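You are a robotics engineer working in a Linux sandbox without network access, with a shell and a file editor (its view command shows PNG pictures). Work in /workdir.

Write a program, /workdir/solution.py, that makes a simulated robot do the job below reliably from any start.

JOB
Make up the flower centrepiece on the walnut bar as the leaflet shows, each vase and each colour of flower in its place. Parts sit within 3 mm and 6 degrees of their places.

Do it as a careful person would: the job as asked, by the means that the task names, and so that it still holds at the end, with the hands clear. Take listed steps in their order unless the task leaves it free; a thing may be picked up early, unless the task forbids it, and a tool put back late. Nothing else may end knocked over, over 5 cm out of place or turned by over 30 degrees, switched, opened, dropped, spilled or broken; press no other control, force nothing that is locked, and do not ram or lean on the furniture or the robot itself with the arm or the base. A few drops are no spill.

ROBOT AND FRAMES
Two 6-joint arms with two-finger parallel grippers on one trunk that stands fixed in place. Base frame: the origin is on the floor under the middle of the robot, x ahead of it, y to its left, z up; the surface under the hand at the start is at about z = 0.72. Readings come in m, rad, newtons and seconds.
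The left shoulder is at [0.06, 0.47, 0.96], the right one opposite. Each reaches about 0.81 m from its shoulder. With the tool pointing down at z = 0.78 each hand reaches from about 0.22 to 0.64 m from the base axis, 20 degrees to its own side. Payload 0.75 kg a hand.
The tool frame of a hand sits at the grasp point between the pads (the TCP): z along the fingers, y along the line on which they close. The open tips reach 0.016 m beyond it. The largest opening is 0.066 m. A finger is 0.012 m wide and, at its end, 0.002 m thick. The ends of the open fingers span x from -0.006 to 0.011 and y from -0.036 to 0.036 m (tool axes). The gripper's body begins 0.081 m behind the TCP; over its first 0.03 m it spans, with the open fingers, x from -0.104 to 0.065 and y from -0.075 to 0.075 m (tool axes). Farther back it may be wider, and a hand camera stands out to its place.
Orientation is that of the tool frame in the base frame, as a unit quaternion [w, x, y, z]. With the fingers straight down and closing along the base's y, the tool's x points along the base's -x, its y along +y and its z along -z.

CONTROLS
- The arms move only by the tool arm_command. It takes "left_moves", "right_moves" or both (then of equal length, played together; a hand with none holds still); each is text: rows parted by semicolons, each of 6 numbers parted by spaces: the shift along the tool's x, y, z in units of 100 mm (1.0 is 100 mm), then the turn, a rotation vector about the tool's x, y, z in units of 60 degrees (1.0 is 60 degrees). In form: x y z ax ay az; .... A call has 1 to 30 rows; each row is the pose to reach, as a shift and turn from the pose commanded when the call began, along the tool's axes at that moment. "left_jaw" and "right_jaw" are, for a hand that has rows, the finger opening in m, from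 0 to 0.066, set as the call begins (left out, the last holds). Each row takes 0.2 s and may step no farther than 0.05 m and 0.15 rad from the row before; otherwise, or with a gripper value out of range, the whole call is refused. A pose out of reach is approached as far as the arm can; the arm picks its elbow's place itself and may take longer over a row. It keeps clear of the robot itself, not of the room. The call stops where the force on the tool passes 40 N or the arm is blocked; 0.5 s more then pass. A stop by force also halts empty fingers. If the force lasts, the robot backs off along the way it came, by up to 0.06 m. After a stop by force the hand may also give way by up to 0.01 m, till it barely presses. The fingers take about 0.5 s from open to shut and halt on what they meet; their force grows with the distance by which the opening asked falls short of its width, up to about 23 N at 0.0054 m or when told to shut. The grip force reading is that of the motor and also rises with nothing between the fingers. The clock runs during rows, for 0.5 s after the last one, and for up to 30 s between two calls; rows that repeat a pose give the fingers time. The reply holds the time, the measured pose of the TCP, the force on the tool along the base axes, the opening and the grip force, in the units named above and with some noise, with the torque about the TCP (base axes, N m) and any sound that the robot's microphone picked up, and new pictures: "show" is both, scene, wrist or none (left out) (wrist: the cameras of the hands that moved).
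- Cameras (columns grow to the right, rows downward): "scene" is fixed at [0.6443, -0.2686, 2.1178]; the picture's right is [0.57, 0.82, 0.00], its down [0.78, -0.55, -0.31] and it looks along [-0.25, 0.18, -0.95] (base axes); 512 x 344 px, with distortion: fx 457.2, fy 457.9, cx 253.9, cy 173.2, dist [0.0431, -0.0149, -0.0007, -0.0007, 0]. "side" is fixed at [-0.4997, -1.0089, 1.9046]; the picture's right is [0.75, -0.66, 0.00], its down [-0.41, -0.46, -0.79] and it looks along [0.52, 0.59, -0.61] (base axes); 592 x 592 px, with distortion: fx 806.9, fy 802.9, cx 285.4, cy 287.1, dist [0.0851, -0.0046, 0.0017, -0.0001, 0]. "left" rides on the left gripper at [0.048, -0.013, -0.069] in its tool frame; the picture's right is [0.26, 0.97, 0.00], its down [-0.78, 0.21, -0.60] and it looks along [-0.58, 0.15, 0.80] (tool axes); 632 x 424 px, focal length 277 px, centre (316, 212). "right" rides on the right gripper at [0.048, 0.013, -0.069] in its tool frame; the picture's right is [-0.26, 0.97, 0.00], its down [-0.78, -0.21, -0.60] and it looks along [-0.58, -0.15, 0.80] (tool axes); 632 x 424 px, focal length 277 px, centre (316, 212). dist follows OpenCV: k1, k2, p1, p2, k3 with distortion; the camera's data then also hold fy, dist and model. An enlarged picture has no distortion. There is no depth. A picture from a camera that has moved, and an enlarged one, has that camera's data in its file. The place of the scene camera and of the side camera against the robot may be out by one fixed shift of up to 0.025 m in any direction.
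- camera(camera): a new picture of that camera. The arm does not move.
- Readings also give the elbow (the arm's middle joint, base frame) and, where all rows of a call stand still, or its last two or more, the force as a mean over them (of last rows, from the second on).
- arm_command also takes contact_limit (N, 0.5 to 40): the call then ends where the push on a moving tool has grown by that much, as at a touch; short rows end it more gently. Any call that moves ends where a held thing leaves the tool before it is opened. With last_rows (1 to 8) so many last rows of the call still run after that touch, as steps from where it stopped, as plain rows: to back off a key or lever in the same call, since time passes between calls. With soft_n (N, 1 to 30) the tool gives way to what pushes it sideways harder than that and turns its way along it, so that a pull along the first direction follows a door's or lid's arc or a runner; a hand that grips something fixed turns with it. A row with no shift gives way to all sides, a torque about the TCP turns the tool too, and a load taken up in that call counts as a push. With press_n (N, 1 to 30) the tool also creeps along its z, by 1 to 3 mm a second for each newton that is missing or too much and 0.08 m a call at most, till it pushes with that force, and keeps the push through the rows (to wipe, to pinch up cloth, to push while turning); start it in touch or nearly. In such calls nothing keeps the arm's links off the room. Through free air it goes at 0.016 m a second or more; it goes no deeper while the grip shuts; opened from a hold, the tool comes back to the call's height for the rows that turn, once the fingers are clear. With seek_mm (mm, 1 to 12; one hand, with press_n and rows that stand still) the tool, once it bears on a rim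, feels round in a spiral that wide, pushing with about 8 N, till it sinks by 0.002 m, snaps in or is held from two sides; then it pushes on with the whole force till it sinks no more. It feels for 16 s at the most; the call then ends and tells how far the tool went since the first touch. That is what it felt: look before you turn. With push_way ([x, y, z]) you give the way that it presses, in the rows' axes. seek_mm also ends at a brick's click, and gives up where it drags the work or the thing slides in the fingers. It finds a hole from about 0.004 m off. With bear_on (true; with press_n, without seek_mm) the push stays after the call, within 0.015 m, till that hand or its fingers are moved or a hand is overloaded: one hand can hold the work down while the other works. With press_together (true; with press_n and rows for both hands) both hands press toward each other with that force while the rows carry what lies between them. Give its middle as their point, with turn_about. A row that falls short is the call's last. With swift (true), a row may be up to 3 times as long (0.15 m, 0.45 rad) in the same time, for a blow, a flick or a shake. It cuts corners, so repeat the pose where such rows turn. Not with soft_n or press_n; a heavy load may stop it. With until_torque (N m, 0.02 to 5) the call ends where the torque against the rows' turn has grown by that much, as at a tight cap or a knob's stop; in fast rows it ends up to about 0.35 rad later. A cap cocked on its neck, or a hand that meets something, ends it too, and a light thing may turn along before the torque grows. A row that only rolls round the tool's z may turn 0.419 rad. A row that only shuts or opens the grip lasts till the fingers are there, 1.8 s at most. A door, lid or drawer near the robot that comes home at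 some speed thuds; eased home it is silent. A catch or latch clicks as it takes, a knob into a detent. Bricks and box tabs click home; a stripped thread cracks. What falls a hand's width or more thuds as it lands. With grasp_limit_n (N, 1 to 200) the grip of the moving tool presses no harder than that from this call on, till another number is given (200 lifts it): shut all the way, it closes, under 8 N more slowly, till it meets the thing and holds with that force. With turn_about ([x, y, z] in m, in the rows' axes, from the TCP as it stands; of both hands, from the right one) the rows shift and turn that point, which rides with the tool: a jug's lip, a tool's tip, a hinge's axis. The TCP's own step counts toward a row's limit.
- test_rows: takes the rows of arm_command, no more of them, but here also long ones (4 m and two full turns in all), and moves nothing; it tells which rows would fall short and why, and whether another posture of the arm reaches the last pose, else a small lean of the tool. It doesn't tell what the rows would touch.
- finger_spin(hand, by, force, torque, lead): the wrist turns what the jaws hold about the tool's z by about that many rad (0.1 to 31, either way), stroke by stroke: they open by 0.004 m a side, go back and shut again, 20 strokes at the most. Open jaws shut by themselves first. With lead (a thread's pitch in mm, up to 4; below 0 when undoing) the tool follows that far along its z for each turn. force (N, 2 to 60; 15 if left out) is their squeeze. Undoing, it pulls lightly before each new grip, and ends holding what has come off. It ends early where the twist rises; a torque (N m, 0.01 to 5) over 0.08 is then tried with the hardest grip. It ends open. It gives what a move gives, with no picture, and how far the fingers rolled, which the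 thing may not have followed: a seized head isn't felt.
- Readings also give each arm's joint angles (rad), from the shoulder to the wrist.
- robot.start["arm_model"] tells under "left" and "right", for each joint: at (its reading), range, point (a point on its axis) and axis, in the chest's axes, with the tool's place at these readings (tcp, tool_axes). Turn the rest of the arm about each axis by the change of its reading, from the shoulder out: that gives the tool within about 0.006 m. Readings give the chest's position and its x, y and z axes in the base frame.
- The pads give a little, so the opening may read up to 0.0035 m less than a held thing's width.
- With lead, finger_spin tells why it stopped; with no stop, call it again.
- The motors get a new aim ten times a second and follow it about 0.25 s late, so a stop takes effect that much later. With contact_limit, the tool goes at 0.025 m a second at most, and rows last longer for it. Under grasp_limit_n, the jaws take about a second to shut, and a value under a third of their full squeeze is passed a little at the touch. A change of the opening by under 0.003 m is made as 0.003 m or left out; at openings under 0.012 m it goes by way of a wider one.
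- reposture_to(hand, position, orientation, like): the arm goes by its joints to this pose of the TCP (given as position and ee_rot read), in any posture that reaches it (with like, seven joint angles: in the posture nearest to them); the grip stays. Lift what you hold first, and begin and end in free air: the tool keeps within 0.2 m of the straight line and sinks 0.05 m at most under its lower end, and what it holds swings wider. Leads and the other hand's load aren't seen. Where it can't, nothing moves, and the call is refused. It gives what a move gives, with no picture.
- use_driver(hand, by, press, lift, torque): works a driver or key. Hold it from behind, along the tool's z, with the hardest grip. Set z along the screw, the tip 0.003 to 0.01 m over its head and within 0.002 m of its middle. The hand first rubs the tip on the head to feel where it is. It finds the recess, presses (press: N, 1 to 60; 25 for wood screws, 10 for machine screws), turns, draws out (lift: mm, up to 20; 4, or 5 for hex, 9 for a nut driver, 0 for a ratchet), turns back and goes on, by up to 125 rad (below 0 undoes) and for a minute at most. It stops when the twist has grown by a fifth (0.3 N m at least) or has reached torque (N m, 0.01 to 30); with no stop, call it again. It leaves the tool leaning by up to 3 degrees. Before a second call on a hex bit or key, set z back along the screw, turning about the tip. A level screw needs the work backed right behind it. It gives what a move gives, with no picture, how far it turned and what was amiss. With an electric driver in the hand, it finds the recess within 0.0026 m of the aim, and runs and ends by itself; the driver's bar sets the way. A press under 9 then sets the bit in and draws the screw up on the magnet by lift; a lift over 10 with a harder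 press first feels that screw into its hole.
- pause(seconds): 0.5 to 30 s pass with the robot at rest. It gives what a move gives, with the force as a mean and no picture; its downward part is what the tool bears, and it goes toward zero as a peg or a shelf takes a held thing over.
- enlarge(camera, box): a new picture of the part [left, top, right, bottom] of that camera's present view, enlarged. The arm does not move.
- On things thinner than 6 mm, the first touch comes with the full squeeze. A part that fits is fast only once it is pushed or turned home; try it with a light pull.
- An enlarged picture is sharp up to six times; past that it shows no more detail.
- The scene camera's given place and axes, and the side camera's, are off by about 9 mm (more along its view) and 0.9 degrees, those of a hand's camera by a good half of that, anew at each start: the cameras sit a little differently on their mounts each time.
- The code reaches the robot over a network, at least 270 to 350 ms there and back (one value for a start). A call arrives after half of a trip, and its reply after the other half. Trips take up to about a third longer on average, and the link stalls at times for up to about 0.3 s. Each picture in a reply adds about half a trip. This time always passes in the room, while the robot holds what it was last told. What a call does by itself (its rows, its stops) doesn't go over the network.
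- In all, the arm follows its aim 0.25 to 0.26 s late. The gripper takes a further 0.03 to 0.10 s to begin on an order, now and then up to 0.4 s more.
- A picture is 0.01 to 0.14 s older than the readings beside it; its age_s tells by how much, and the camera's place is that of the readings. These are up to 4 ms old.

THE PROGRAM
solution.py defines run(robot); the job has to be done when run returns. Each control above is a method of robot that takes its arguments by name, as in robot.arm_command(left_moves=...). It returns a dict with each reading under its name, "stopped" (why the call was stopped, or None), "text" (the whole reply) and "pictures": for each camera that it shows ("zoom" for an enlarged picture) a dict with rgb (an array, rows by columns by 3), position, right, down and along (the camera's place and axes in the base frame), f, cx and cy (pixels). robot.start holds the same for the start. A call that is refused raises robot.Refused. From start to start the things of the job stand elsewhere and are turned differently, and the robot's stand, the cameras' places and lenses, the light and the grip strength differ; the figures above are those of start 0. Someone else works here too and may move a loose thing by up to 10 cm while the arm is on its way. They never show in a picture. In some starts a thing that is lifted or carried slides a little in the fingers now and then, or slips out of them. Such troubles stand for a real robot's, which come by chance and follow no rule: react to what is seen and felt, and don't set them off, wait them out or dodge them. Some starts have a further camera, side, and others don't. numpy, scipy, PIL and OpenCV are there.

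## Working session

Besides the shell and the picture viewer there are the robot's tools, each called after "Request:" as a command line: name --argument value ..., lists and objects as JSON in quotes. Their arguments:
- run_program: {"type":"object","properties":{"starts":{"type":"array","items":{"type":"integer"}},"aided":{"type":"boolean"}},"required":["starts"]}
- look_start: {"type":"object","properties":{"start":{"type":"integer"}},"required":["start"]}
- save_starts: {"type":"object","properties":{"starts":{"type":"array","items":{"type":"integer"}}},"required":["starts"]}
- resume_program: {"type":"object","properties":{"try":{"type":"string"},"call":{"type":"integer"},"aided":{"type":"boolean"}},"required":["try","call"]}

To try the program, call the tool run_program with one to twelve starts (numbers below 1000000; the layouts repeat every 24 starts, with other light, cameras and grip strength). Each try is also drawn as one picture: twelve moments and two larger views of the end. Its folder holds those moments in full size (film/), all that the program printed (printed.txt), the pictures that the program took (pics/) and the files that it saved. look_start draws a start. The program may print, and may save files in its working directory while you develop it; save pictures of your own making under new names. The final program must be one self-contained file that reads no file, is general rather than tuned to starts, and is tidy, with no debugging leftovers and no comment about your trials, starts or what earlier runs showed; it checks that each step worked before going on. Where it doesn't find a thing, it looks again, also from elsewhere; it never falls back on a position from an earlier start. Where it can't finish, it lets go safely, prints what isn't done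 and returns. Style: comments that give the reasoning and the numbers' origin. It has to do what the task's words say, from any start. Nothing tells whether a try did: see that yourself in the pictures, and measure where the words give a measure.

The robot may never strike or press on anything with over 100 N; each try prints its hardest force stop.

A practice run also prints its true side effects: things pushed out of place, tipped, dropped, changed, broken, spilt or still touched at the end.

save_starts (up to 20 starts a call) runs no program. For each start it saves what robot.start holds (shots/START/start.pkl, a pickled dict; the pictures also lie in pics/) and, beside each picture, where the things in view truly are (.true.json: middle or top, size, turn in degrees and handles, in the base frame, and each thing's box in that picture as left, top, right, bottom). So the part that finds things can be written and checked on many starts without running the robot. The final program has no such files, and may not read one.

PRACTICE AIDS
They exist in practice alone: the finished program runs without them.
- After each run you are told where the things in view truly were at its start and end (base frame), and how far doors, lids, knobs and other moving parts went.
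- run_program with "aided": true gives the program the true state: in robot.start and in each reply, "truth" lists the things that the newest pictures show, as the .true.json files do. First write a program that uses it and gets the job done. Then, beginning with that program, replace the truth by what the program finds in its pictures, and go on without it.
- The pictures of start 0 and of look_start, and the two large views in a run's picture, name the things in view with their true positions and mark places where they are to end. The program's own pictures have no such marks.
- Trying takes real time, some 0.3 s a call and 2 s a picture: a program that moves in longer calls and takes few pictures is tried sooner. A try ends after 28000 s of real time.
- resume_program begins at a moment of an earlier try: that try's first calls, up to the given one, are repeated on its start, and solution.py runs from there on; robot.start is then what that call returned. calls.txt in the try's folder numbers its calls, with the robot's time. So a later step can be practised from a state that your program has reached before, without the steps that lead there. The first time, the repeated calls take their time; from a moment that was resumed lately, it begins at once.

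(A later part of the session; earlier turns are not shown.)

```bash
cd /workdir && cat src/c_view.py src/d_things.py src/e_parts.py src/f_calib.py
```

```text
# --------------------------------------------------------------------- pictures and edge fits

class View:
    """A picture with its camera.  For a hand's camera, arm and joints tell where it was."""

    def __init__(self, picture, arm=None):
        self.rgb = np.asarray(picture["rgb"])
        self.eye = np.array(picture["position"], float)
        u, _, vt = np.linalg.svd(np.array([picture["right"], picture["down"], picture["along"]]).T)
        self.axes = u @ vt
        self.focal = np.array([picture["f"], picture.get("fy", picture["f"])], float)
        self.centre = np.array([picture["cx"], picture["cy"]]) - 0.5  # pixel centres are whole
        self.lens = picture.get("dist")
        self.smooth = cv2.GaussianBlur(self.rgb.astype(np.float32), (0, 0), 0.7)
        self.arm = arm
        if arm:
            self.joints, self.width = arm.joints.copy(), arm.width
            _, _, tcp, axes = links(self.joints)
            self.on_tool = axes.T @ (self.eye - tcp - arm.mount), axes.T @ self.axes
            self.eye, self.axes = self.placed(arm.calibration)

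    def placed(self, calibration):
        _, _, tcp, axes = links(self.joints + calibration[:6])
        eye = self.arm.mount + calibration[6:9] + tcp + axes @ (self.on_tool[0] + calibration[9:12])
        return eye, axes @ from_rotvec(calibration[12:]) @ self.on_tool[1]

    def at(self, eye, axes):
        other = copy.copy(self)
        other.eye, other.axes = eye, axes
        return other

    def nudged(self, x):
        return self.at(self.eye + x[:3], from_rotvec(x[3:6]) @ self.axes)

    def project(self, points):
        d = (points - self.eye) @ self.axes
        p = d[..., :2] / np.maximum(d[..., 2:], 1e-3)
        if self.lens is not None:
            k1, k2, p1, p2 = self.lens[:4]
            r2 = np.minimum(np.sum(p ** 2, -1, keepdims=True), 2.0)
            p = p * (1 + k1 * r2 + k2 * r2 ** 2 + 2 * (p @ [p2, p1])[..., None]) + r2 * [p2, p1]
        return p * self.focal + self.centre

    def inside(self, pixels, border=3):
        return np.all((pixels > border) & (pixels < np.array(self.rgb.shape[1::-1]) - 1 - border), -1)

    def scale(self, point):
        """Pixels to a metre at that point."""
        return self.focal[0] / max((point - self.eye) @ self.axes[:, 2], 0.03)

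    def box_around(self, point, size):
        """The part of the picture that shows a ball of that size; at most six times enlarged."""
        whole = np.array(self.rgb.shape[1::-1])
        half = whole / 2 * np.clip(size * self.scale(point) / whole[1], 1 / 6, 1)
        middle = np.clip(self.project(point), half, whole - half)
        return np.round(np.r_[middle - half, middle + half]).astype(int).tolist()

    def plan(self, xs, ys, z, image=None):
        """The picture as seen from above on the level z; rows run along xs, columns along ys."""
        pixels = self.project(grid(xs, ys, [z])).reshape(len(xs), len(ys), 2)
        return sample(self.smooth if image is None else image, pixels), self.inside(pixels, 1)


def sample(image, pixels):
    """Interpolated values at an array of pixels of any shape."""
    flat = pixels.reshape(-1, 2).astype(np.float32)
    padded = np.vstack([flat, np.zeros((-len(flat) % 1024, 2), np.float32)]).reshape(-1, 1024, 2)
    values = cv2.remap(image, padded, None, cv2.INTER_LINEAR, borderMode=cv2.BORDER_REPLICATE)
    return values.reshape((-1,) + image.shape[2:])[:len(flat)].reshape(pixels.shape[:-1] + image.shape[2:])


class Outline:
    """Points on a thing's edges.  At each: the edge's direction, the way out of the thing,
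    whether the picture gets lighter (+1) or darker (-1) that way or either (0), and whether
    the edge faces the camera."""

    def __init__(self, pieces):
        columns = zip(*[(p, np.broadcast_to(t, p.shape), np.broadcast_to(o, p.shape),
                         np.broadcast_to(s, len(p)), np.broadcast_to(f, len(p))) for p, t, o, s, f in pieces])
        self.points, self.along, self.out, self.step, self.facing = map(np.concatenate, columns)

    def in_picture(self, view):
        pixels = view.project(self.points)
        across = unit((view.project(self.points + 1e-4 * self.along) - pixels)[:, ::-1] * [1, -1])
        outward = np.sum((view.project(self.points + 1e-4 * self.out) - pixels) * across, 1)
        return pixels, across * np.where(outward < 0, -1, 1)[:, None]


def find_edges(view, pixels, across, step, reach):
    """The best colour edge within reach pixels of each point, and whether there is one."""
    s = np.arange(-reach - 1.5, reach + 1.51, 0.5)
    line = pixels[:, None] + across[:, None] * s[:, None]
    side = across[:, None, ::-1] * [1, -1]
    profile = np.mean([sample(view.smooth, line + k * side) for k in (-1.5, 0, 1.5)], 0)
    change = profile[:, 2:] - profile[:, :-2]
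    strength = norm(change) * (step[:, None] * change.sum(2) >= 0)
    left, middle, right = strength[:, :-2], strength[:, 1:-1], strength[:, 2:]
    s = s[2:-2]
    score = np.sqrt(middle) * (middle > left) * (middle >= right) * np.exp(-0.5 * (s / reach) ** 2)
    best = (np.arange(len(pixels)), score.argmax(1))
    a, b, c = left[best], middle[best], right[best]
    shift = s[best[1]] + np.clip(0.25 * (a - c) / np.minimum(a - 2 * b + c, -1e-6), -0.5, 0.5)
    return pixels + across * shift[:, None], (score[best] > 0) & (b > 2.5)  # grain stays below 2.5


class Sight:
    """One thing in one picture, as a function of the unknowns with the given indices.

    model(x) gives the view and the thing; hidden(points) tells which points are covered.
    """

    def __init__(self, model, unknowns, hidden=None):
        self.model, self.unknowns, self.hidden = model, list(unknowns), hidden
        self.seen = None

    def match(self, x, reach):
        view, thing = self.model(x)
        outline = thing.outline(view.eye)
        pixels, across = outline.in_picture(view)
        if self.seen is None or self.hidden is None:
            self.seen = ~self.hidden(outline.points) if self.hidden else np.ones(len(pixels), bool)
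        self.shown = self.seen & outline.facing & view.inside(pixels)
        edges, found = find_edges(view, pixels, across, outline.step, reach)
        self.used = self.shown & found
        self.edges, self.across = edges[self.used], across[self.used]

    def misses(self, x):
        view, thing = self.model(x)
        return np.sum((view.project(thing.outline(view.eye).points[self.used]) - self.edges) * self.across, 1)

    def agreement(self, x):
        """How many of the points in sight have an edge within a pixel, and how many there are."""
        return int(np.sum(abs(self.misses(x)) < 1.0)), int(self.shown.sum())


def fit(sights, x, spread, reaches=(6, 4, 3, 2, 2), mean=0.0):
    """Pull outlines onto the pictures' edges (robust Gauss-Newton, with a prior about mean).

    Neighbouring points share their errors, so each counts as if good to only one pixel.
    Returns the unknowns and their covariance.
    """
    x, spread = np.array(x, float), np.asarray(spread, float)
    for reach in reaches:
        linear = []
        for sight in sights:
            if reach:
                sight.match(x, reach)
            miss = sight.misses(x)
            slope = np.zeros((len(miss), len(x)))
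            for i in sight.unknowns:
                slope[:, i] = (sight.misses(x + 1e-5 * (np.arange(len(x)) == i)) - miss) / 1e-5
            linear.append((miss, slope))
        miss, slope = map(np.concatenate, zip(*linear))
        step = np.zeros(len(x))
        for softness in (0.5, 0.35, 0.25, 0.25):
            weight = 1 / (1 + ((miss + slope @ step) / (softness * (reach or 2))) ** 2)
            information = slope.T @ (slope * weight[:, None]) + np.diag(spread ** -2)
            step = -np.linalg.solve(information, slope.T @ (weight * miss) + (x - mean) / spread ** 2)
        x += step
    return x, np.linalg.inv(information)


def best_shift(view, thing, shifts, hidden):
    """Of the given shifts of a thing, the one that lays its outline along most edges."""
    picture = np.log(cv2.GaussianBlur(view.smooth, (0, 0), 1.2) + 20)
    gx, gy = (cv2.Sobel(picture, cv2.CV_32F, *order) / 8 for order in ((1, 0), (0, 1)))
    size = np.sum(gx ** 2 + gy ** 2, -1) + 0.012 ** 2
    doubled = np.dstack([np.sum(gx ** 2 - gy ** 2, -1) / size, np.sum(2 * gx * gy, -1) / size])
    outline = thing.outline(view.eye)
    _, across = outline.in_picture(view)
    keep = outline.facing & ~hidden(outline.points)
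    wanted = np.stack([across[keep, 0] ** 2 - across[keep, 1] ** 2, 2 * across[keep, 0] * across[keep, 1]], 1)
    pixels = view.project(outline.points[keep] + shifts[:, None])
    return shifts[np.sum(np.sum(sample(doubled, pixels) * wanted, -1) * view.inside(pixels), 1).argmax()]


# ---------------------------------------------------------------------------------- the things

# The bar, measured in enlarged pictures.  Its x runs from the leaflet's left to its right, its
# y away from the robot: seven vase sockets at the back, three cup sockets in front.
BAR_HALF = np.array([0.185, 0.060, 0.015])
BAR_TOP = TABLE + 0.030
SOCKETS = np.array([[0.052 * k, 0.028, 0] for k in range(-3, 4)] + [[0.104 * k, -0.026, 0] for k in (-1, 0, 1)])
SOCKET_RADII = [0.0134] * 7 + [0.0234] * 3


def box_distance(points, middle, axes, half):
    d = abs((points - middle) @ axes) - half
    return norm(np.maximum(d, 0)) + np.minimum(d.max(-1), 0)


class Bar:
    def __init__(self, x, y, yaw):
        self.place = np.array([x, y, yaw], float)
        self.axes = turn(2, yaw)
        self.top = np.array([x, y, BAR_TOP])
        self.filled = ()  # sockets with a part in them, whose rims say nothing

    def moved(self, x):
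        other = Bar(*(self.place + x))
        other.filled = self.filled
        return other

    def socket(self, index):
        return self.top + self.axes @ SOCKETS[index]

    def outline(self, eye):
        pieces = []
        for index, radius in enumerate(SOCKET_RADII):
            out = ring(28 if index < 7 else 40) @ self.axes.T
            pieces.append((self.socket(index) + radius * out, out[:, [1, 0, 2]] * [-1, 1, 0], out,
                           1, index not in self.filled))
        for i, count in ((0, 22), (1, 64)):
            along = self.axes[:, 1 - i]
            run = np.linspace(-0.96, 0.96, count)[:, None] * BAR_HALF[1 - i] * along
            for out in (self.axes[:, i], -self.axes[:, i]):
                middle = self.top + BAR_HALF[i] * out
                # Where the side is in view the edge lies between two faces of walnut;
                # elsewhere the lighter table begins there.
                pieces.append((middle + run, along, out, int((eye - middle) @ out < 0), True))
        return Outline(pieces)

    def distance(self, points):
        return box_distance(points, self.top - BAR_HALF[2] * UP, self.axes, BAR_HALF)

    def probes(self, gap):
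        """Pairs of points astride the edges, the first of each on the lighter side."""
        outline = self.outline(self.top + UP)
        keep = np.repeat([i not in self.filled for i in range(11)], [28] * 7 + [40] * 3 + [172])
        points, out = outline.points[keep][::2], outline.out[keep][::2]
        return points + gap * out, points - gap * out


def lightness(view, blur):
    return np.log(cv2.GaussianBlur(view.rgb[..., 1].astype(np.float32), (0, 0), blur) + 10)


def spot_bar(view, filled=()):
    """Search the whole table for the bar: dark sockets in a slab that is darker than the table."""
    xs, ys = np.arange(0.15, 0.95, 0.002), np.arange(-0.6, 0.6, 0.002)
    picture, _ = view.plan(xs, ys, BAR_TOP, lightness(view, 0.7))
    slopes = [cv2.Sobel(picture, cv2.CV_32F, *order) / 8 for order in ((0, 1), (1, 0))]
    size = np.hypot(*slopes) + 0.03  # edges count by their direction, hardly by their contrast
    best = (-1.0, None)
    for yaw in np.radians(np.arange(-130, -49, 2)):
        bar = Bar(0, 0, yaw)
        outline = bar.outline(UP * 2)
        keep = outline.facing & np.repeat([i not in filled for i in range(11)], [28] * 7 + [40] * 3 + [172])
        cells = np.round(outline.points[keep, :2] / 0.002).astype(int) + 100
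        score = 0
        for i in (0, 1):
            kernel = np.zeros((201, 201), np.float32)
            np.add.at(kernel, tuple(cells.T), outline.out[keep, i] / keep.sum())
            score = score + cv2.filter2D(slopes[i] / size, -1, kernel, borderType=cv2.BORDER_CONSTANT)
        row, column = np.unravel_index(score.argmax(), score.shape)
        if score.max() > best[0]:
            best = (score.max(), Bar(xs[row], ys[column], yaw))
    note("spot_bar", best[0], best[1].place)  #DBG
    best[1].filled = filled
    return best[1] if best[0] > 0.25 else None


def first_aim(view, bar, hidden):
    """A rough camera correction for an uncalibrated hand: slide the bar's pattern over the picture.

    The range covers 6 degrees of wrist error together with the scene camera's 35 mm.
    """
    picture = lightness(view, 1.5)
    light, dark = bar.probes(0.004)
    shifts = grid(*[np.arange(-72, 73, 3)] * 2)[:, None]
    open_air = (~hidden).astype(np.float32)
    best = (-np.inf,)
    for rise, roll in grid([-0.03, -0.015, 0, 0.015, 0.03], np.radians(np.arange(-8, 9, 2))):
        trial = view.nudged(np.r_[0, 0, rise, 0, 0, roll])
        a, b = trial.project(light) + shifts, trial.project(dark) + shifts
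        contrast = np.clip(sample(picture, a) - sample(picture, b), -0.25, 0.25)
        score = np.sum(contrast * sample(open_air, b) * view.inside(b), 1)
        if score.max() > best[0]:
            best = (score.max(), trial.project(dark) + shifts[score.argmax()])
    x, keep = np.zeros(6), view.inside(best[1])
    for _ in range(4):
        trials = [view.nudged(x + d).project(dark[keep]).ravel() for d in np.vstack([np.zeros(6), 1e-5 * np.eye(6)])]
        slope = (np.array(trials[1:]) - trials[0]).T / 1e-5
        hold = np.diag([1e5] * 3 + [1e3] * 3)
        x += np.linalg.solve(slope.T @ slope + hold, slope.T @ (best[1][keep].ravel() - trials[0]) - hold @ x)
    return x


# Radius and height of each kind of part, and the radius of the ring that shows on its top.
SHAPES = {"tall": (0.013, 0.105, 0.009), "short": (0.013, 0.075, 0.009),
          "cup": (0.023, 0.035, 0.0204), "tealight": (0.019, 0.015, 0.0), "flower": (0.002, 0.134, 0.0)}
HEAD_RADIUS, HEAD_HEIGHT = 0.021, 0.018
BLOCK_TOP, BLOCK_FLOOR = TABLE + 0.040, TABLE + 0.008  # the flowers' block and the bottom of its holes


def cylinder_distance(points, foot, axis, radius, low, high):
    along = (points - foot) @ axis
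    out = np.sqrt(np.maximum(np.sum((points - foot) ** 2, -1) - along ** 2, 0)) - radius
    beyond = np.maximum(low - along, along - high)
    return np.hypot(np.maximum(out, 0), np.maximum(beyond, 0)) + np.minimum(np.maximum(out, beyond), 0)


class Part:
    """A vase, cup, tealight or flower: a cylinder from its foot along its axis."""

    def __init__(self, kind, foot, axis=UP, colour=None):
        self.kind, self.colour, self.name = kind, colour, object()
        self.foot, self.axis = np.array(foot, float), np.array(axis, float)
        self.radius, self.height, self.mouth = SHAPES[kind]
        self.sunk = 0.0  # how much of its lower end is out of sight in a hole

    @property
    def top(self):
        return self.foot + self.height * self.axis

    def at(self, foot, axis):
        other = copy.copy(self)
        other.foot, other.axis = foot, axis
        return other

    def moved(self, x):
        """Shifted by x[:3], and tipped about its middle by x[3:5]."""
        axis = unit(self.axis + frame_about(self.axis)[:, :2] @ x[3:5])
        return self.at(self.foot + x[:3] + (self.axis - axis) * self.height / 2, axis)

    def distance(self, points):
        d = cylinder_distance(points, self.foot, self.axis, self.radius, 0, self.height)
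        if self.kind == "flower":
            d = np.minimum(d, cylinder_distance(points, self.foot, self.axis, HEAD_RADIUS,
                                                self.height - HEAD_HEIGHT, self.height))
        return d

    def outline(self, eye):
        flower = self.kind == "flower"
        offset = eye - self.foot
        rise = offset @ self.axis
        toward = unit(offset - rise * self.axis)
        side = np.cross(self.axis, toward)
        cos = min(self.radius / (offset @ toward), 1.0)
        heights = np.arange(0.003, self.height - (0.025 if flower else 0.002), 0.002)
        pieces = []
        for sign in (1, -1):
            out = cos * toward + sign * np.sqrt(1 - cos ** 2) * side
            pieces.append((self.foot + self.radius * out + heights[:, None] * self.axis, self.axis, out,
                           0, (heights > self.sunk + 0.002) & (cos < 0.7)))
        out = ring(8 if flower else int(self.radius / 0.0004)) @ np.array([toward, side, self.axis])
        along, near = np.cross(self.axis, out), out @ toward > cos + 0.15
        pieces.append((self.foot + self.radius * out, along, out, 0, (near | (rise < 0)) & (self.sunk == 0)))
        if not flower:
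            pieces.append((self.top + (self.radius - 0.0003) * out - 0.0003 * self.axis, along, out,
                           0, ~near if rise > self.height else near))
        if self.mouth:
            pieces.append((self.top + self.mouth * out, along, out, 0, rise - self.height > 0.3 * (offset @ toward)))
        return Outline(pieces)


class Box:
    def __init__(self, middle, axes, half):
        self.middle, self.axes, self.half = np.array(middle), axes, np.array(half)

    def distance(self, points):
        return box_distance(points, self.middle, self.axes, self.half)


# The gripper behind its fingers, in tool axes (middle, half size), measured in the other hand's
# pictures: the fingers' rail, the camera, the bracket on the other side, and the wrist.
HAND_BOXES = [([0.0025, 0, -0.087], [0.0225, 0.075, 0.019]), ([0.050, 0, -0.083], [0.015, 0.027, 0.020]),
              ([-0.06, 0, -0.112], [0.06, 0.025, 0.026]), ([0, 0, -0.17], [0.035, 0.04, 0.065])]
FINGER_TIP = 0.016


def finger_section(back):
    """Half the width and the thickness of a finger, that far back from its tip."""
    return np.minimum(0.006 + 0.38 * back, 0.031), np.minimum(0.002 + 0.39 * back, 0.026)


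class Hand:
    """A gripper as something that stands in the way."""

    def __init__(self, tcp, axes, width, own_camera=False):
        self.tcp, self.axes, self.width = tcp, axes, width
        self.boxes = [] if own_camera else HAND_BOXES

    def distance(self, points):
        p = (points - self.tcp) @ self.axes
        back, y = FINGER_TIP - p[..., 2], abs(p[..., 1]) - self.width / 2
        half, thick = finger_section(back)
        d = np.max([-back, back - 0.084, -y, 0.93 * (y - thick), 0.93 * (abs(p[..., 0]) - half)], 0)
        for middle, size in self.boxes:
            d = np.minimum(d, box_distance(p, middle, np.eye(3), size))
        return d


def hand_points(width):
    """Points over the gripper's surface in tool axes, closest together near the finger tips."""
    points = []
    for back in (0, 0.004, 0.008, 0.013, 0.019, 0.026, 0.034, 0.043, 0.053, 0.063, 0.073, 0.083):
        half, thick = finger_section(back)
        section = grid(np.linspace(-half, half, 3 if back < 0.02 else 5), [width / 2, width / 2 + thick],
                       [FINGER_TIP - back])
        points += [section, section * [1, -1, 1]]
    for middle, size in HAND_BOXES:
        cells = grid(*[np.linspace(-1, 1, int(2 * s / 0.02) + 2) for s in size])
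        points.append(middle + cells[abs(cells).max(1) == 1] * size)
    return np.vstack(points)


def nearest(solids, points):
    return np.min([solid.distance(points) for solid in solids], 0)


def shadow(eye, solids, margin=0.002):
    """A test for points that the solids hide from the eye."""
    def hidden(points):
        ray = eye - points
        steps = np.minimum(np.arange(0.002, 0.45, 0.004), norm(ray)[:, None] - 0.02)
        probes = points[:, None] + unit(ray)[:, None] * steps[..., None]
        return nearest(solids, probes).min(1) < margin if solids else np.zeros(len(points), bool)
    return hidden


def finger_mask(view, margin):
    """The pixels of a hand's picture that its own fingers cover."""
    mask = np.zeros(view.rgb.shape[:2], np.uint8)
    tcp, axes = view.arm.pose(view.joints + view.arm.calibration[:6])
    for sign in (1, -1):
        points = hand_points(view.width)[:200]
        points = tcp + points[(points[:, 1] * sign > 0) & (points[:, 2] > -0.06)] @ axes.T
        pixels = view.project(points[(points - view.eye) @ view.axes[:, 2] > 0.004])
        hull = cv2.convexHull(np.clip(pixels, -5000, 5000).astype(np.int32))
        cv2.fillConvexPoly(mask, hull, 1)
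        cv2.polylines(mask, [hull], True, 1, 2 * margin)
    return mask > 0


# -------------------------------------------------------------------------------- calibration

CAMERA_IN_TOOL = np.array([0.048, 0, -0.069])
FREE_CAMERA = np.array([0.03] * 3 + [0.1] * 3)  # a spread that leaves a camera's pose to the picture


def camera_ahead(arm, q):
    """Where the hand's camera would be in these postures, and which way it would look."""
    tcp, axes = arm.pose(q)
    return tcp + axes @ (CAMERA_IN_TOOL - [0, 0.013 * arm.out, 0]), axes @ unit(np.array([-0.58, 0.15 * arm.out, 0.80]))


def calibration_postures(arm, bar, count):
    """Postures high over everything from which the bar is in full view, as unlike as possible.

    The first looks straight at the bar with the fingers down, which is the easiest to recognise.
    """
    chance = np.random.default_rng(0)
    tcp = bar.top + chance.uniform([-0.36, -0.3, 0.185], [0.0, 0.3, 0.30], (6000, 3))
    bearing = np.arctan2(*(bar.top - tcp).T[1::-1])
    axes = tool_axes(bearing + chance.uniform(-1.3, 1.3, 6000), chance.uniform(-0.45, 0.65, 6000))
    q = arm.solve(tcp, axes @ turn(0, chance.uniform(-0.4, 0.4, 6000)))
    eye, ahead = camera_ahead(arm, q)
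    off_centre = angle_between(bar.top - eye, ahead)
    # The fingers cover the far half of the picture, so the bar has to lie on the near side.
    near_side = np.einsum("ni,nij->nj", unit(bar.top - eye), arm.pose(q)[1])[:, 0] > -0.5
    good = (arm.room(q) > 0.1) & (off_centre < 0.55) & near_side & (norm(bar.top - eye) < 0.42)
    good &= (abs(q[:, 3]) < 1.3) & (abs(q[:, 5]) < 2.0) & (arm.pose(q)[0][:, 1] * arm.out > -0.15)
    q, ease = q[good], (off_centre + angle_between(axes[..., 2], -UP) + 2 * norm(bar.top - eye))[good]
    chosen = [q[ease.argmin()]]
    while len(chosen) < count:
        chosen.append(q[np.min([norm((q - c) * [3, 2, 1.5, 1, 1.5, 0.7]) for c in chosen], 0).argmax()])
    route = chosen[:1]
    rest = chosen[1:]
    while rest:
        route.append(rest.pop(int(np.argmin([norm(c - route[-1]) for c in rest]))))
    return route


def lock_on(view, bar):
    """Match the bar in a hand's picture with the camera's pose left free; None if that fails."""
    mask = finger_mask(view, 14)
    covered = mask.astype(np.float32)
    for search in (False, True):
        start = view.nudged(first_aim(view, bar, mask)) if search else view
        sight = Sight(lambda x: (start.nudged(x), bar), range(6),
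                      lambda points: sample(covered, start.project(points)) > 0)
        x, _ = fit([sight], np.zeros(6), FREE_CAMERA, (8, 6, 4, 3, 2, 2))
        agreed, shown = sight.agreement(x)
        note("lock", view.arm.side, search, agreed, shown, x)  #DBG
        if agreed > max(120, 0.68 * shown):
            return sight
    return None


def adjust(arms, bar, sights, x, reaches):
    """Fit both arms' calibrations (15 numbers each) and the bar's place (3) to all the pictures."""
    for view, sight in sights:
        first = 15 * arms.index(view.arm)
        sight.model = lambda x, v=view, i=first: (v.at(*v.placed(x[i:i + 15])), bar.moved(x[30:]))
        sight.unknowns = list(range(first, first + 15)) + [30, 31, 32]
    x, _ = fit([sight for _, sight in sights], x, np.r_[CALIBRATION_SPREAD, CALIBRATION_SPREAD, 0.02, 0.02, 0.03],
               reaches)
    for i, arm in enumerate(arms):
        arm.calibration = x[15 * i:15 * i + 15]
    return x


def calibrate(arms, bar):
    """Show the bar to each hand from many postures; returns the bar's true place."""
    x, sights = np.zeros(33), []
    for arm in arms:
        for q in calibration_postures(arm, bar.moved(x[30:]), 10):
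            arm.follow(arm.swing(arm.q, q, count=int(abs(q - arm.q).max() / 0.15) + 3))
            view = arm.look()
            sight = lock_on(view, bar.moved(x[30:]))
            if sight:
                sights.append((view, sight))
                x = adjust(arms, bar, sights, x, (0, 0))
        arm.follow(arm.swing(arm.q, arm.parked()))
    if any(sum(view.arm is arm for view, _ in sights) < 6 for arm in arms):
        raise Setback("too few pictures of the bar to calibrate on")
    x = adjust(arms, bar, sights, x, (0, 2, 2))
    agreed, shown = np.sum([sight.agreement(x) for _, sight in sights], 0)
    note("calibrated", agreed, shown, np.median(abs(np.concatenate([s.misses(x) for _, s in sights]))), x)  #DBG
    if agreed < 0.6 * shown:
        raise Setback("the pictures of the bar do not agree")
    return bar.moved(x[30:])
```

```bash
cd /workdir && cat src/g_survey.py src/h_plan.py src/i_table.py src/j_skills.py
```

```text
# ------------------------------------------------------------------------- the view from above

def workplace(bar, step):
    """The xs and ys of the table round the bar: as far as the arms reach, and a margin."""
    return bar.top[0] + np.arange(-0.37, 0.33, step), bar.top[1] + np.arange(-0.62, 0.62, step)


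class SceneCamera:
    def __init__(self, robot):
        self.robot = robot
        self.correction = np.zeros(6)

    def look(self, point=None, size=None):
        if point is None:
            self.whole = View(self.robot.camera(camera="scene")["pictures"]["scene"])
            return self.whole.nudged(self.correction)
        box = self.whole.nudged(self.correction).box_around(point, size)
        return View(self.robot.enlarge(camera="scene", box=box)["pictures"]["zoom"]).nudged(self.correction)

    def calibrate(self, bar):
        """Find the camera's pose from the bar, whose place the hands have measured."""
        seen = spot_bar(self.look(), bar.filled)
        if seen is None:
            raise Setback("the scene camera does not see the bar")
        view = self.look(seen.top, 0.34)
        sight = Sight(lambda x: (view.nudged(x), bar), range(6))
        shift = np.r_[bar.top - seen.top, 0, 0, 0]
        x, _ = fit([sight], shift, [0.02] * 3 + [0.012] * 3, (12, 8, 6, 4, 3, 2, 2))
        agreed, shown = sight.agreement(x)
        note("scene camera", agreed, shown, x)  #DBG
        if agreed < 0.55 * shown:
            raise Setback("the bar is not where the hands saw it")
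        self.correction = np.r_[self.correction[:3] + x[:3],
                                to_rotvec(from_rotvec(x[3:]) @ from_rotvec(self.correction[3:]))]

    def overview(self, bar):
        """Enlarged pictures joined into one that looks straight down, a millimetre to the pixel."""
        whole = self.look()
        xs, ys = workplace(bar, 0.001)
        coarse, open_ = whole.plan(xs, ys, TABLE)
        joined = coarse.copy()
        cells = grid(xs[::20], ys[::20], [TABLE])
        wanted = open_[::20, ::20].ravel() & (np.sum(((cells - bar.top)[:, :2] / [0.29, 0.56]) ** 4, 1) < 1)
        pixels = whole.project(cells)
        for _ in range(9):
            if wanted.sum() < 25:
                break
            box = whole.box_around(cells[len(cells) // 2], 0.42)
            half = (np.array(box[2:]) - box[:2]) / 2 - 3
            covers = np.all(abs(pixels[wanted] - pixels[::3, None]) < half, -1)
            # Cover the outermost cells first, so that no slivers are left over.
            weight = 1 + 50 * np.sum((cells[wanted] - cells[wanted].mean(0)) ** 2, -1)
            tile, inside = self.look(cells[::3][(covers @ weight).argmax()], 0.42).plan(xs, ys, TABLE)
            gain = coarse[inside].mean(0) / tile[inside].mean(0)  # each picture has its own exposure
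            joined[inside] = tile[inside] * gain
            wanted &= ~inside[::20, ::20].ravel()
        f = (whole.eye[2] - TABLE) / 0.001
        corner = (whole.eye[:2] - [xs[0], ys[0]]) / 0.001 + 0.5
        return View({"rgb": joined, "position": whole.eye, "right": [0, 1, 0], "down": [1, 0, 0],
                     "along": [0, 0, -1], "f": f, "cx": corner[1], "cy": corner[0]})


def colours(view):
    """Lightness, greenness and blueness of each pixel as logarithms, less those of the table."""
    r, g, b = np.moveaxis(np.log(view.smooth + 8), -1, 0)
    image = np.dstack([g, g - r, b - r])
    wood = image[::4, ::4].reshape(-1, 3)
    wood = wood[(wood[:, 2] < -0.25) & (wood[:, 1] < 0) & (wood[:, 0] > np.median(wood[:, 0]) - 0.3)]
    return image - np.median(wood, 0)


def round_things(view, xs, ys, z, radii):
    """Where the picture has rings of these radii on the level z: (score, centre), best first."""
    picture, inside = view.plan(xs, ys, z, np.log(view.smooth + 20))
    gx, gy = (cv2.Sobel(picture, cv2.CV_32F, *order) / 8 for order in ((0, 1), (1, 0)))
    size = np.sum(gx ** 2 + gy ** 2, -1) + 0.02 ** 2
    # Doubling the edges' angle makes it the same for light on dark and for dark on light.
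    doubled = np.sum(gx ** 2 - gy ** 2, -1) / size, np.sum(2 * gx * gy, -1) / size
    x, y = np.mgrid[-27:28, -27:28] * (xs[1] - xs[0])
    band = sum(np.exp(-0.5 * ((np.hypot(x, y) - r) / 0.0006) ** 2) / r for r in radii)
    angle = 2 * np.arctan2(y, x)
    score = sum(cv2.filter2D(image * inside, -1, band * wave / band.sum())
                for image, wave in zip(doubled, (np.cos(angle), np.sin(angle))))
    peaks = np.argwhere((score == cv2.dilate(score, np.ones((15, 15)))) & (score > 0.3))
    return sorted(((score[i, j], np.array([xs[i], ys[j], z])) for i, j in peaks), key=lambda p: -p[0])


def colour_round(view, image, centre, radii):
    points = np.vstack([centre + r * ring(24) for r in radii])
    return np.median(sample(image, view.project(points)), 0)


def on_level(view, point, z):
    """The point on the level z that lies behind or before this one in the picture."""
    return view.eye + (point - view.eye) * (z - view.eye[2]) / (point[2] - view.eye[2])


def spot_parts(view, bar, block):
    """All upright parts in the picture, by the rings on their tops and by their colours."""
    xs, ys = workplace(bar, 0.001)
    image = colours(view)
    found = []
    for score, centre in round_things(view, xs, ys, TABLE + 0.09, (0.009, 0.0128)):
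        mouth, rim = (colour_round(view, image, centre, [r]) for r in (0.003, 0.011))
        if score > 0.6 and rim[0] - mouth[0] > 0.35 and rim[2] > 0.1:
            found.append((score + 1, "short" if mouth[1] > 1.1 else "tall", None, centre))
    for score, centre in round_things(view, xs, ys, BLOCK_FLOOR + 0.132, (0.0062,)):
        heart, petals = (colour_round(view, image, centre, r) for r in ([0.003], [0.011, 0.014]))
        colour = "red" if petals[1] < -0.9 else "white" if petals[2] > 0 else "yellow"
        in_block = block and block.distance(centre - 0.11 * UP) < 0.005
        if score > 0.6 and heart[2] < -0.4 and -0.2 < heart[1] < 0.7 and in_block:
            found.append((score + 1, "flower", colour, centre))
    # A cup's inner ring passes for a tealight and the other way round, but with a lower score.
    for kind in ("cup", "tealight"):
        radius, height, _ = SHAPES[kind]
        for score, centre in round_things(view, xs, ys, TABLE + height, (radius - 0.0002,)):
            light, green, blue = colour_round(view, image, centre, [0.006, 0.012])
            if score > 0.62 and abs(green) < 0.5 and (light > 0 or kind == "cup") and bar.distance(centre) > 0.012:
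                found.append((score, kind, None, centre))
    parts = []
    for score, kind, colour, centre in sorted(found, key=lambda f: -f[0]):
        floor = BLOCK_FLOOR if kind == "flower" else TABLE
        height = SHAPES[kind][1]
        part = Part(kind, on_level(view, centre, floor + height) - height * UP, colour=colour)
        if all(norm(on_level(view, other.top, centre[2]) - centre) > 0.018 for other in parts):
            parts.append(part)
    return parts


def spot_block(view, bar):
    """The green block that holds the flowers, as a box round all that is green."""
    xs, ys = workplace(bar, 0.002)
    picture, inside = view.plan(xs, ys, BLOCK_TOP, colours(view))
    green = (picture[..., 1] > 0.6) & (picture[..., 2] < 0.9 * picture[..., 1]) & inside
    green = cv2.morphologyEx(green.astype(np.uint8), cv2.MORPH_OPEN, np.ones((4, 4)))
    green = cv2.morphologyEx(green, cv2.MORPH_CLOSE, np.ones((21, 21)))
    count, labels, stats, _ = cv2.connectedComponentsWithStats(green)
    if count < 2 or stats[1:, cv2.CC_STAT_AREA].max() < 1500:
        return None
    cells = np.argwhere(labels == 1 + stats[1:, cv2.CC_STAT_AREA].argmax())
    middle, size, angle = cv2.minAreaRect(cells.astype(np.float32))
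    return Box([xs[0] + 0.002 * middle[0], ys[0] + 0.002 * middle[1], (TABLE + BLOCK_TOP) / 2],
               turn(2, np.radians(angle)), [0.001 * size[0], 0.001 * size[1], (BLOCK_TOP - TABLE) / 2])


def spot_leaflet(view, bar):
    """The leaflet behind the bar, by its lower edge: 0.505 wide, 0.205 high, leaning by 31 degrees."""
    xs, ys = bar.top[0] + np.arange(-0.1, 0.33, 0.002), workplace(bar, 0.002)[1]
    picture, _ = view.plan(xs, ys, TABLE, colours(view))
    paper = ((picture[..., 2] > 0.15) & (abs(picture[..., 1]) < 0.4)).astype(np.float32)
    step = np.roll(paper, -2, 0) - np.maximum(np.roll(paper, 2, 0), np.roll(paper, 8, 0))
    best = (0.4, None)
    for yaw in np.radians(np.arange(-30, 30.1, 0.5)):
        kernel = np.zeros((255, 255), np.float32)
        np.add.at(kernel, tuple(np.round(127 + np.arange(-126, 127)[:, None] * turn(2, yaw)[:2, 1]).astype(int).T), 1 / 253)
        # Of two edges that are as good, the nearer one is the leaflet and the other the sill.
        score = cv2.filter2D(step, -1, kernel, borderType=cv2.BORDER_CONSTANT) - 0.001 * np.arange(len(xs))[:, None]
        row, column = np.unravel_index(score.argmax(), score.shape)
        if score.max() > best[0]:
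            axes = turn(2, yaw) @ turn(1, np.radians(31))
            best = (score.max(), Box([xs[row], ys[column], TABLE] + axes @ [0.03, 0, 0.1025], axes, [0.03, 0.258, 0.105]))
    return best[1]


# ------------------------------------------------------------------------------------ planning

SOCKET_DEPTH = 0.018  # for vases and cups alike
RECESS_DEPTH = 0.007  # of a cup, for its tealight
BORE_DEPTH = 0.055  # of a vase, for its flower
HOVER = 0.006  # the gap left under a part while it is being lined up
BACK_OFF = 0.055  # the fingers come and go along their own axis from this far

# For each kind: the heights over its foot at which it may be taken, how far beyond the TCP that
# point lies (low parts are taken with the very tips), and the pitches of the hand, in degrees.
# Flowers are taken by the stem from the side; for low parts the camera would touch beyond 45.
GRASPS = {"tall": ((0.088, 0.070), 0.004, (0, 15, 30, 45, 55, 65, 75)),
          "short": ((0.060,), 0.004, (0, 15, 30, 45, 55, 65, 72)),
          "cup": ((0.029,), 0.009, (0, 15, 30, 40, 48)),
          "tealight": ((0.013,), 0.010, (0, 15, 30, 40, 46)),
          "flower": ((0.085, 0.070, 0.055), 0.005, (45, 55, 65, 75))}


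class Limb:
    def __init__(self, start, end):
        self.start, self.way = start, end - start

    def distance(self, points):
        share = np.clip((points - self.start) @ self.way / (self.way @ self.way), 0, 1)
        return norm(points - self.start - share[..., None] * self.way) - 0.045


def arm_solids(arm, q=None, width=None):
    q = arm.q if q is None else q
    elbow, wrist, _, _ = links(q)
    return [Hand(*arm.pose(q), arm.width if width is None else width),
            Limb(arm.shoulder, arm.shoulder + elbow), Limb(arm.shoulder + elbow, arm.shoulder + wrist)]


def part_points(part):
    """Points over a part's surface."""
    across = frame_about(part.axis)
    rings = [(part.radius, h) for h in np.linspace(0, part.height, int(part.height / 0.015) + 2)]
    if part.kind == "flower":
        rings += [(HEAD_RADIUS, part.height), (HEAD_RADIUS, part.height - HEAD_HEIGHT)]
    return np.vstack([part.foot + h * part.axis + r * ring(12) @ across.T for r, h in rings])


def clearance(arm, postures, width, solids, load=None):
    """The least gap in each posture between the solids or the table and the hand, the forearm and
    a load (points in tool axes).  The gripper's body is known less well than its tips."""
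    points = hand_points(width)
    doubt = 0.03 * norm(points)
    if load is not None:
        points, doubt = np.vstack([points, load]), np.r_[doubt, np.zeros(len(load))]
    elbow, wrist, tcp, axes = links(postures)
    share = np.linspace(0, 1, 7)[:, None]
    points = arm.shoulder + np.concatenate([tcp[:, None] + points @ np.swapaxes(axes, 1, 2),
                                            wrist[:, None] + share * (elbow - wrist)[:, None]], 1)
    doubt = np.r_[doubt, np.full(7, 0.05)]
    gap = (points[..., 2] - TABLE - doubt).min(1)
    for solid in solids:
        # The whole gripper lies within 0.17 of a point 0.11 behind the TCP.
        near = solid.distance(arm.shoulder + tcp - 0.11 * axes[..., 2]) < 0.24 + 0.2 * isinstance(solid, (Hand, Limb))
        if near.any():
            gap[near] = np.minimum(gap[near], (solid.distance(points[near]) - doubt).min(1))
    return gap


class Grasp:
    """How an arm holds an upright part; the heading is free at each end, as all parts are round."""

    def __init__(self, arm, kind, height, pitch):
        self.arm, self.height, self.pitch = arm, height, pitch
        self.beyond = GRASPS[kind][1]
        self.opening = min(2 * SHAPES[kind][0] + (0.020 if kind == "flower" else 0.015), JAW_MAX)
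        self.release = min(2 * SHAPES[kind][0] + (0.016 if kind == "flower" else 0.009), JAW_MAX)

    def pose(self, foot, heading, axis=UP):
        axes = frame_about(axis) @ tool_axes(heading, self.pitch)
        return foot + self.height * axis - self.beyond * axes[..., 2], axes

    def best_heading(self, part, rise, width, solids, headings=None):
        """The heading for taking or leaving the part where it is, and its merit (below 0: no way).

        The hand must be clear at the part, backed off from it, and with the part raised by rise.
        """
        arm = self.arm
        if headings is None:
            radial = np.arctan2(*(part.foot - arm.shoulder)[1::-1])
            headings = radial + np.radians(np.arange(-120, 121, 6))
        tcp, axes = self.pose(part.foot, headings, part.axis)
        shifts = [0 * tcp, -0.4 * BACK_OFF * axes[..., 2], -BACK_OFF * axes[..., 2],
                  0 * tcp + 0.5 * rise * UP, 0 * tcp + rise * UP]
        q = np.array([arm.solve(tcp + shift, axes) for shift in shifts])
        room = np.where(abs(q - q[0]).max((0, 2)) < 0.9, arm.room(q).min(0), -1)
        gap = np.where(room > 0, 1.0, -1.0)
        for stage, postures in enumerate(q):
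            open_ = gap > 0
            if open_.any():
                around = solids + [part] * (part.kind == "flower" and stage < 3)
                gap[open_] = np.minimum(gap[open_], clearance(arm, postures[open_], width, around))
        merit = np.minimum(gap / 0.007, 1.0) - 0.2 + 0.3 * np.minimum(gap / 0.02, 1.0)
        merit = np.where(merit > 0, merit * (0.6 + 0.4 * np.minimum(room / 0.25, 1)) * (1 - 0.03 * abs(q[0, :, 5])), -1)
        return merit.max(), headings[merit.argmax()]


def grasps_for(arm, kind):
    heights, _, pitches = GRASPS[kind]
    return [Grasp(arm, kind, height, np.radians(pitch)) for height in heights for pitch in pitches]


# ------------------------------------------------------------------- moving about and measuring

class Workplace:
    """What is known of the table, and the ways of moving over it and of looking at it."""

    def __init__(self, robot):
        self.robot = robot
        self.arms = [Arm(robot, "left"), Arm(robot, "right")]
        self.camera = SceneCamera(robot)
        self.bar = self.block = self.leaflet = None
        self.parts = []

    def other(self, arm):
        return self.arms[1 - self.arms.index(arm)]

    def things(self, *without):
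        for arm in self.arms:
            if arm.held:
                arm.carried()
        return [t for t in [self.bar, self.block, self.leaflet] + self.parts if t and t not in without]

    def park(self):
        for arm in self.arms:
            if abs(arm.q - arm.parked()).max() > 0.1:
                self.travel(arm, arm.parked())

    def travel(self, arm, goal, **options):
        """Go up, across and down again, no higher than it takes to pass everything by 0.015."""
        solids = self.things(arm.held) + arm_solids(self.other(arm))
        width = arm.width if arm.held else options.get("jaw", arm.jaw)
        load = part_points(arm.grip) if arm.held else None
        ends = clearance(arm, np.array([arm.q, goal]), width, solids, load)
        best = (-np.inf, None)
        for height in np.arange(0.78, 1.12, 0.03):
            up, down = arm.raised(arm.q, height), arm.raised(goal, height)[::-1]
            across = arm.swing(up[-1], down[0], count=int(abs(up[-1] - down[0]).max() / 0.07) + 4)
            path = np.vstack([up, across, down])
            gap = clearance(arm, path, width, solids, load)
            wanted = np.r_[np.full(len(up), min(ends[0] - 0.002, 0.004)), np.full(len(across), 0.015),
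                           np.full(len(down), min(ends[1] - 0.002, 0.006))]
            spare = min((gap - wanted).min(), arm.room(path).min() + 0.1)
            if spare > best[0]:
                best = (spare, path)
            if spare >= 0:
                break
        note("travel", arm.side, height, best[0])  #DBG
        if best[0] < -0.006:
            raise Setback("no clear way for the %s arm" % arm.side)
        arm.follow(list(best[1][1:]) + [goal], **options)

    def hidden_from(self, view, thing):
        hands = [Hand(*arm.pose(), arm.width, arm is view.arm) for arm in self.arms]
        return shadow(view.eye, self.things(thing) + hands)

    def measure(self, part, views, spread, with_bar=False, reaches=(8, 5, 3, 2, 2)):
        """Fit a part, and the bar with it, to pictures; spread is that of its shift and tip.

        Each camera is given the little freedom that the calibration leaves.  Returns the part as
        measured, the bar, the share of the part's outline that agreed, and the covariance.
        """
        sights = []
        for i, view in enumerate(views):
            own = list(range(8 + 6 * i, 14 + 6 * i))
            sights.append(Sight(lambda x, v=view, k=own: (v.nudged(x[k]), part.moved(x[:5])),
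                                [0, 1, 2, 3, 4] + own, self.hidden_from(view, self.real(part))))
        for i, view in enumerate(views * with_bar):
            own = list(range(8 + 6 * i, 14 + 6 * i))
            sights.append(Sight(lambda x, v=view, k=own: (v.nudged(x[k]), self.bar.moved(x[5:8])),
                                [5, 6, 7] + own, self.hidden_from(view, self.bar)))
        freedom = [[0.0004 if view.arm.held else 0.0008] * 3 + [0.002] * 3 for view in views]
        spread = np.r_[spread, 0.002, 0.002, 0.004, np.ravel(freedom)]
        x, covariance = fit(sights, np.zeros(len(spread)), spread, reaches)
        agreed, shown = np.sum([sight.agreement(x) for sight in sights[:len(views)]], 0)
        note("measure", part.kind, [sight.agreement(x) for sight in sights], 1000 * x[:8], 1000 * np.sqrt(np.diag(covariance)[:5]))  #DBG
        self.last = sights, x  #DBG
        return part.moved(x[:5]), self.bar.moved(x[5:8]), agreed / max(shown, 40), covariance

    def real(self, part):
        """The listed part of which this is a copy."""
        return next(p for p in self.parts if p.name == part.name)

    def viewpoint(self, arm, targets, across, solids):
        """A posture from which this arm's camera sees the target points, best along across."""
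        middle = targets.mean(0)
        bearing, slope, distance, pitch = grid(np.radians(np.arange(-100, 101, 10)), np.radians([22, 30, 38, 48]),
                                               [0.2, 0.26, 0.33, 0.42], np.radians([-22, -10])).T
        bearing = bearing + np.arctan2(*(middle - arm.shoulder)[1::-1])
        ray = np.stack([np.cos(bearing) * np.cos(slope), np.sin(bearing) * np.cos(slope), -np.sin(slope)], 1)
        # The camera looks 36 degrees ahead of the fingers; the target is to lie short of its axis.
        axes = tool_axes(bearing, np.radians(90 - 36) - slope - pitch)
        q = arm.solve(middle - distance[:, None] * ray - axes @ CAMERA_IN_TOOL, axes)
        merit = abs(np.cos(bearing - across)) - 1.5 * distance - abs(slope - 0.55) + np.minimum(arm.room(q), 0.2)
        order = [i for i in np.argsort(-merit) if arm.room(q[i]) > 0.03]
        best = (-np.inf, None)
        for i in order:
            if merit[i] < best[0]:
                break
            if clearance(arm, q[i:i + 1], JAW_MAX, solids)[0] > 0.022:
                hidden = shadow(camera_ahead(arm, q[i])[0], solids + [Hand(*arm.pose(q[i]), JAW_MAX, True)])(targets)
                if merit[i] - 2 * hidden.mean() > best[0]:
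                    best = (merit[i] - 2 * hidden.mean(), q[i])
        note("viewpoint", arm.side, best[0])  #DBG
        if best[1] is None:
            raise Setback("the %s hand finds no place to look from" % arm.side)
        return best[1]


# ------------------------------------------------------------------------- taking and placing

class Worker(Workplace):
    def take(self, part, grasp, heading):
        """Measure the part from close by, close the fingers on it and lift it clear."""
        arm = grasp.arm
        tcp, axes = grasp.pose(part.foot, heading, part.axis)
        self.travel(arm, arm.solve(tcp - BACK_OFF * axes[:, 2], axes), jaw=grasp.opening)
        view = arm.look()
        near = np.arange(-0.012, 0.0121, 0.001)
        shift = best_shift(view, part, grid(near, near, [0]), self.hidden_from(view, part))
        tip = 0.04 if part.kind == "flower" else 0.002
        seen, _, share, _ = self.measure(part.moved(np.r_[shift, 0, 0]), [view], [0.004, 0.004, 0.0005, tip, tip])
        if share < 0.5:
            raise Setback("the %s is not where it was" % part.kind)
        note("take", part.kind, arm.side, np.degrees([grasp.pitch, heading]), grasp.height, 1000 * (seen.foot - part.foot))  #DBG
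        part.foot, part.axis = seen.foot, seen.axis
        tcp, axes = grasp.pose(part.foot, heading, part.axis)
        arm.home_in(tcp - 0.8 * BACK_OFF * axes[:, 2], axes, 0.002, tries=3)
        arm.glide(tcp, axes, 0.006)
        miss = arm.home_in(tcp, axes, 0.0012, tries=4)
        arm.set_jaw(0)
        note("shut", miss, arm.width)  #DBG
        if not 2 * part.radius - 0.0045 < arm.width < 2 * part.radius + 0.002:
            raise Setback("the fingers did not close on the %s" % part.kind)
        arm.hold(part)
        arm.grip.foot[1] -= (arm.grip.foot + grasp.height * arm.grip.axis)[1]  # the fingers centre it
        tcp, axes = arm.pose()
        arm.glide(tcp + (part.sunk + 0.02) * part.axis, axes, 0.006)
        part.sunk = arm.grip.sunk = 0.0

    def pose_for(self, arm, foot, heading):
        """The hand's pose that stands the held part upright at foot, fingers toward the heading."""
        axes = frame_about(arm.grip.axis).T
        sideways = axes[:, 1]
        axes = turn(2, heading + np.pi / 2 - np.arctan2(sideways[1], sideways[0])) @ axes
        return foot - axes @ arm.grip.foot, axes

    def check_grip(self, arm, target):
        """Measure the held part against the bar with both hands' cameras."""
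        part = arm.carried()
        views = [arm.look(), self.other(arm).look(part.foot + 0.02 * UP, 0.13)]
        seen, self.bar, share, _ = self.measure(part, views, [0.002] * 3 + [0.03] * 2, True, (10, 6, 4, 3, 2, 2))
        part.foot, part.axis = seen.foot, seen.axis
        arm.hold(part)
        return share

    def let_go(self, arm, grasp):
        arm.carried()
        arm.held = None
        arm.set_jaw(grasp.release)
        tcp, axes = arm.pose()
        arm.glide(tcp - BACK_OFF * axes[:, 2], axes, 0.008)
```

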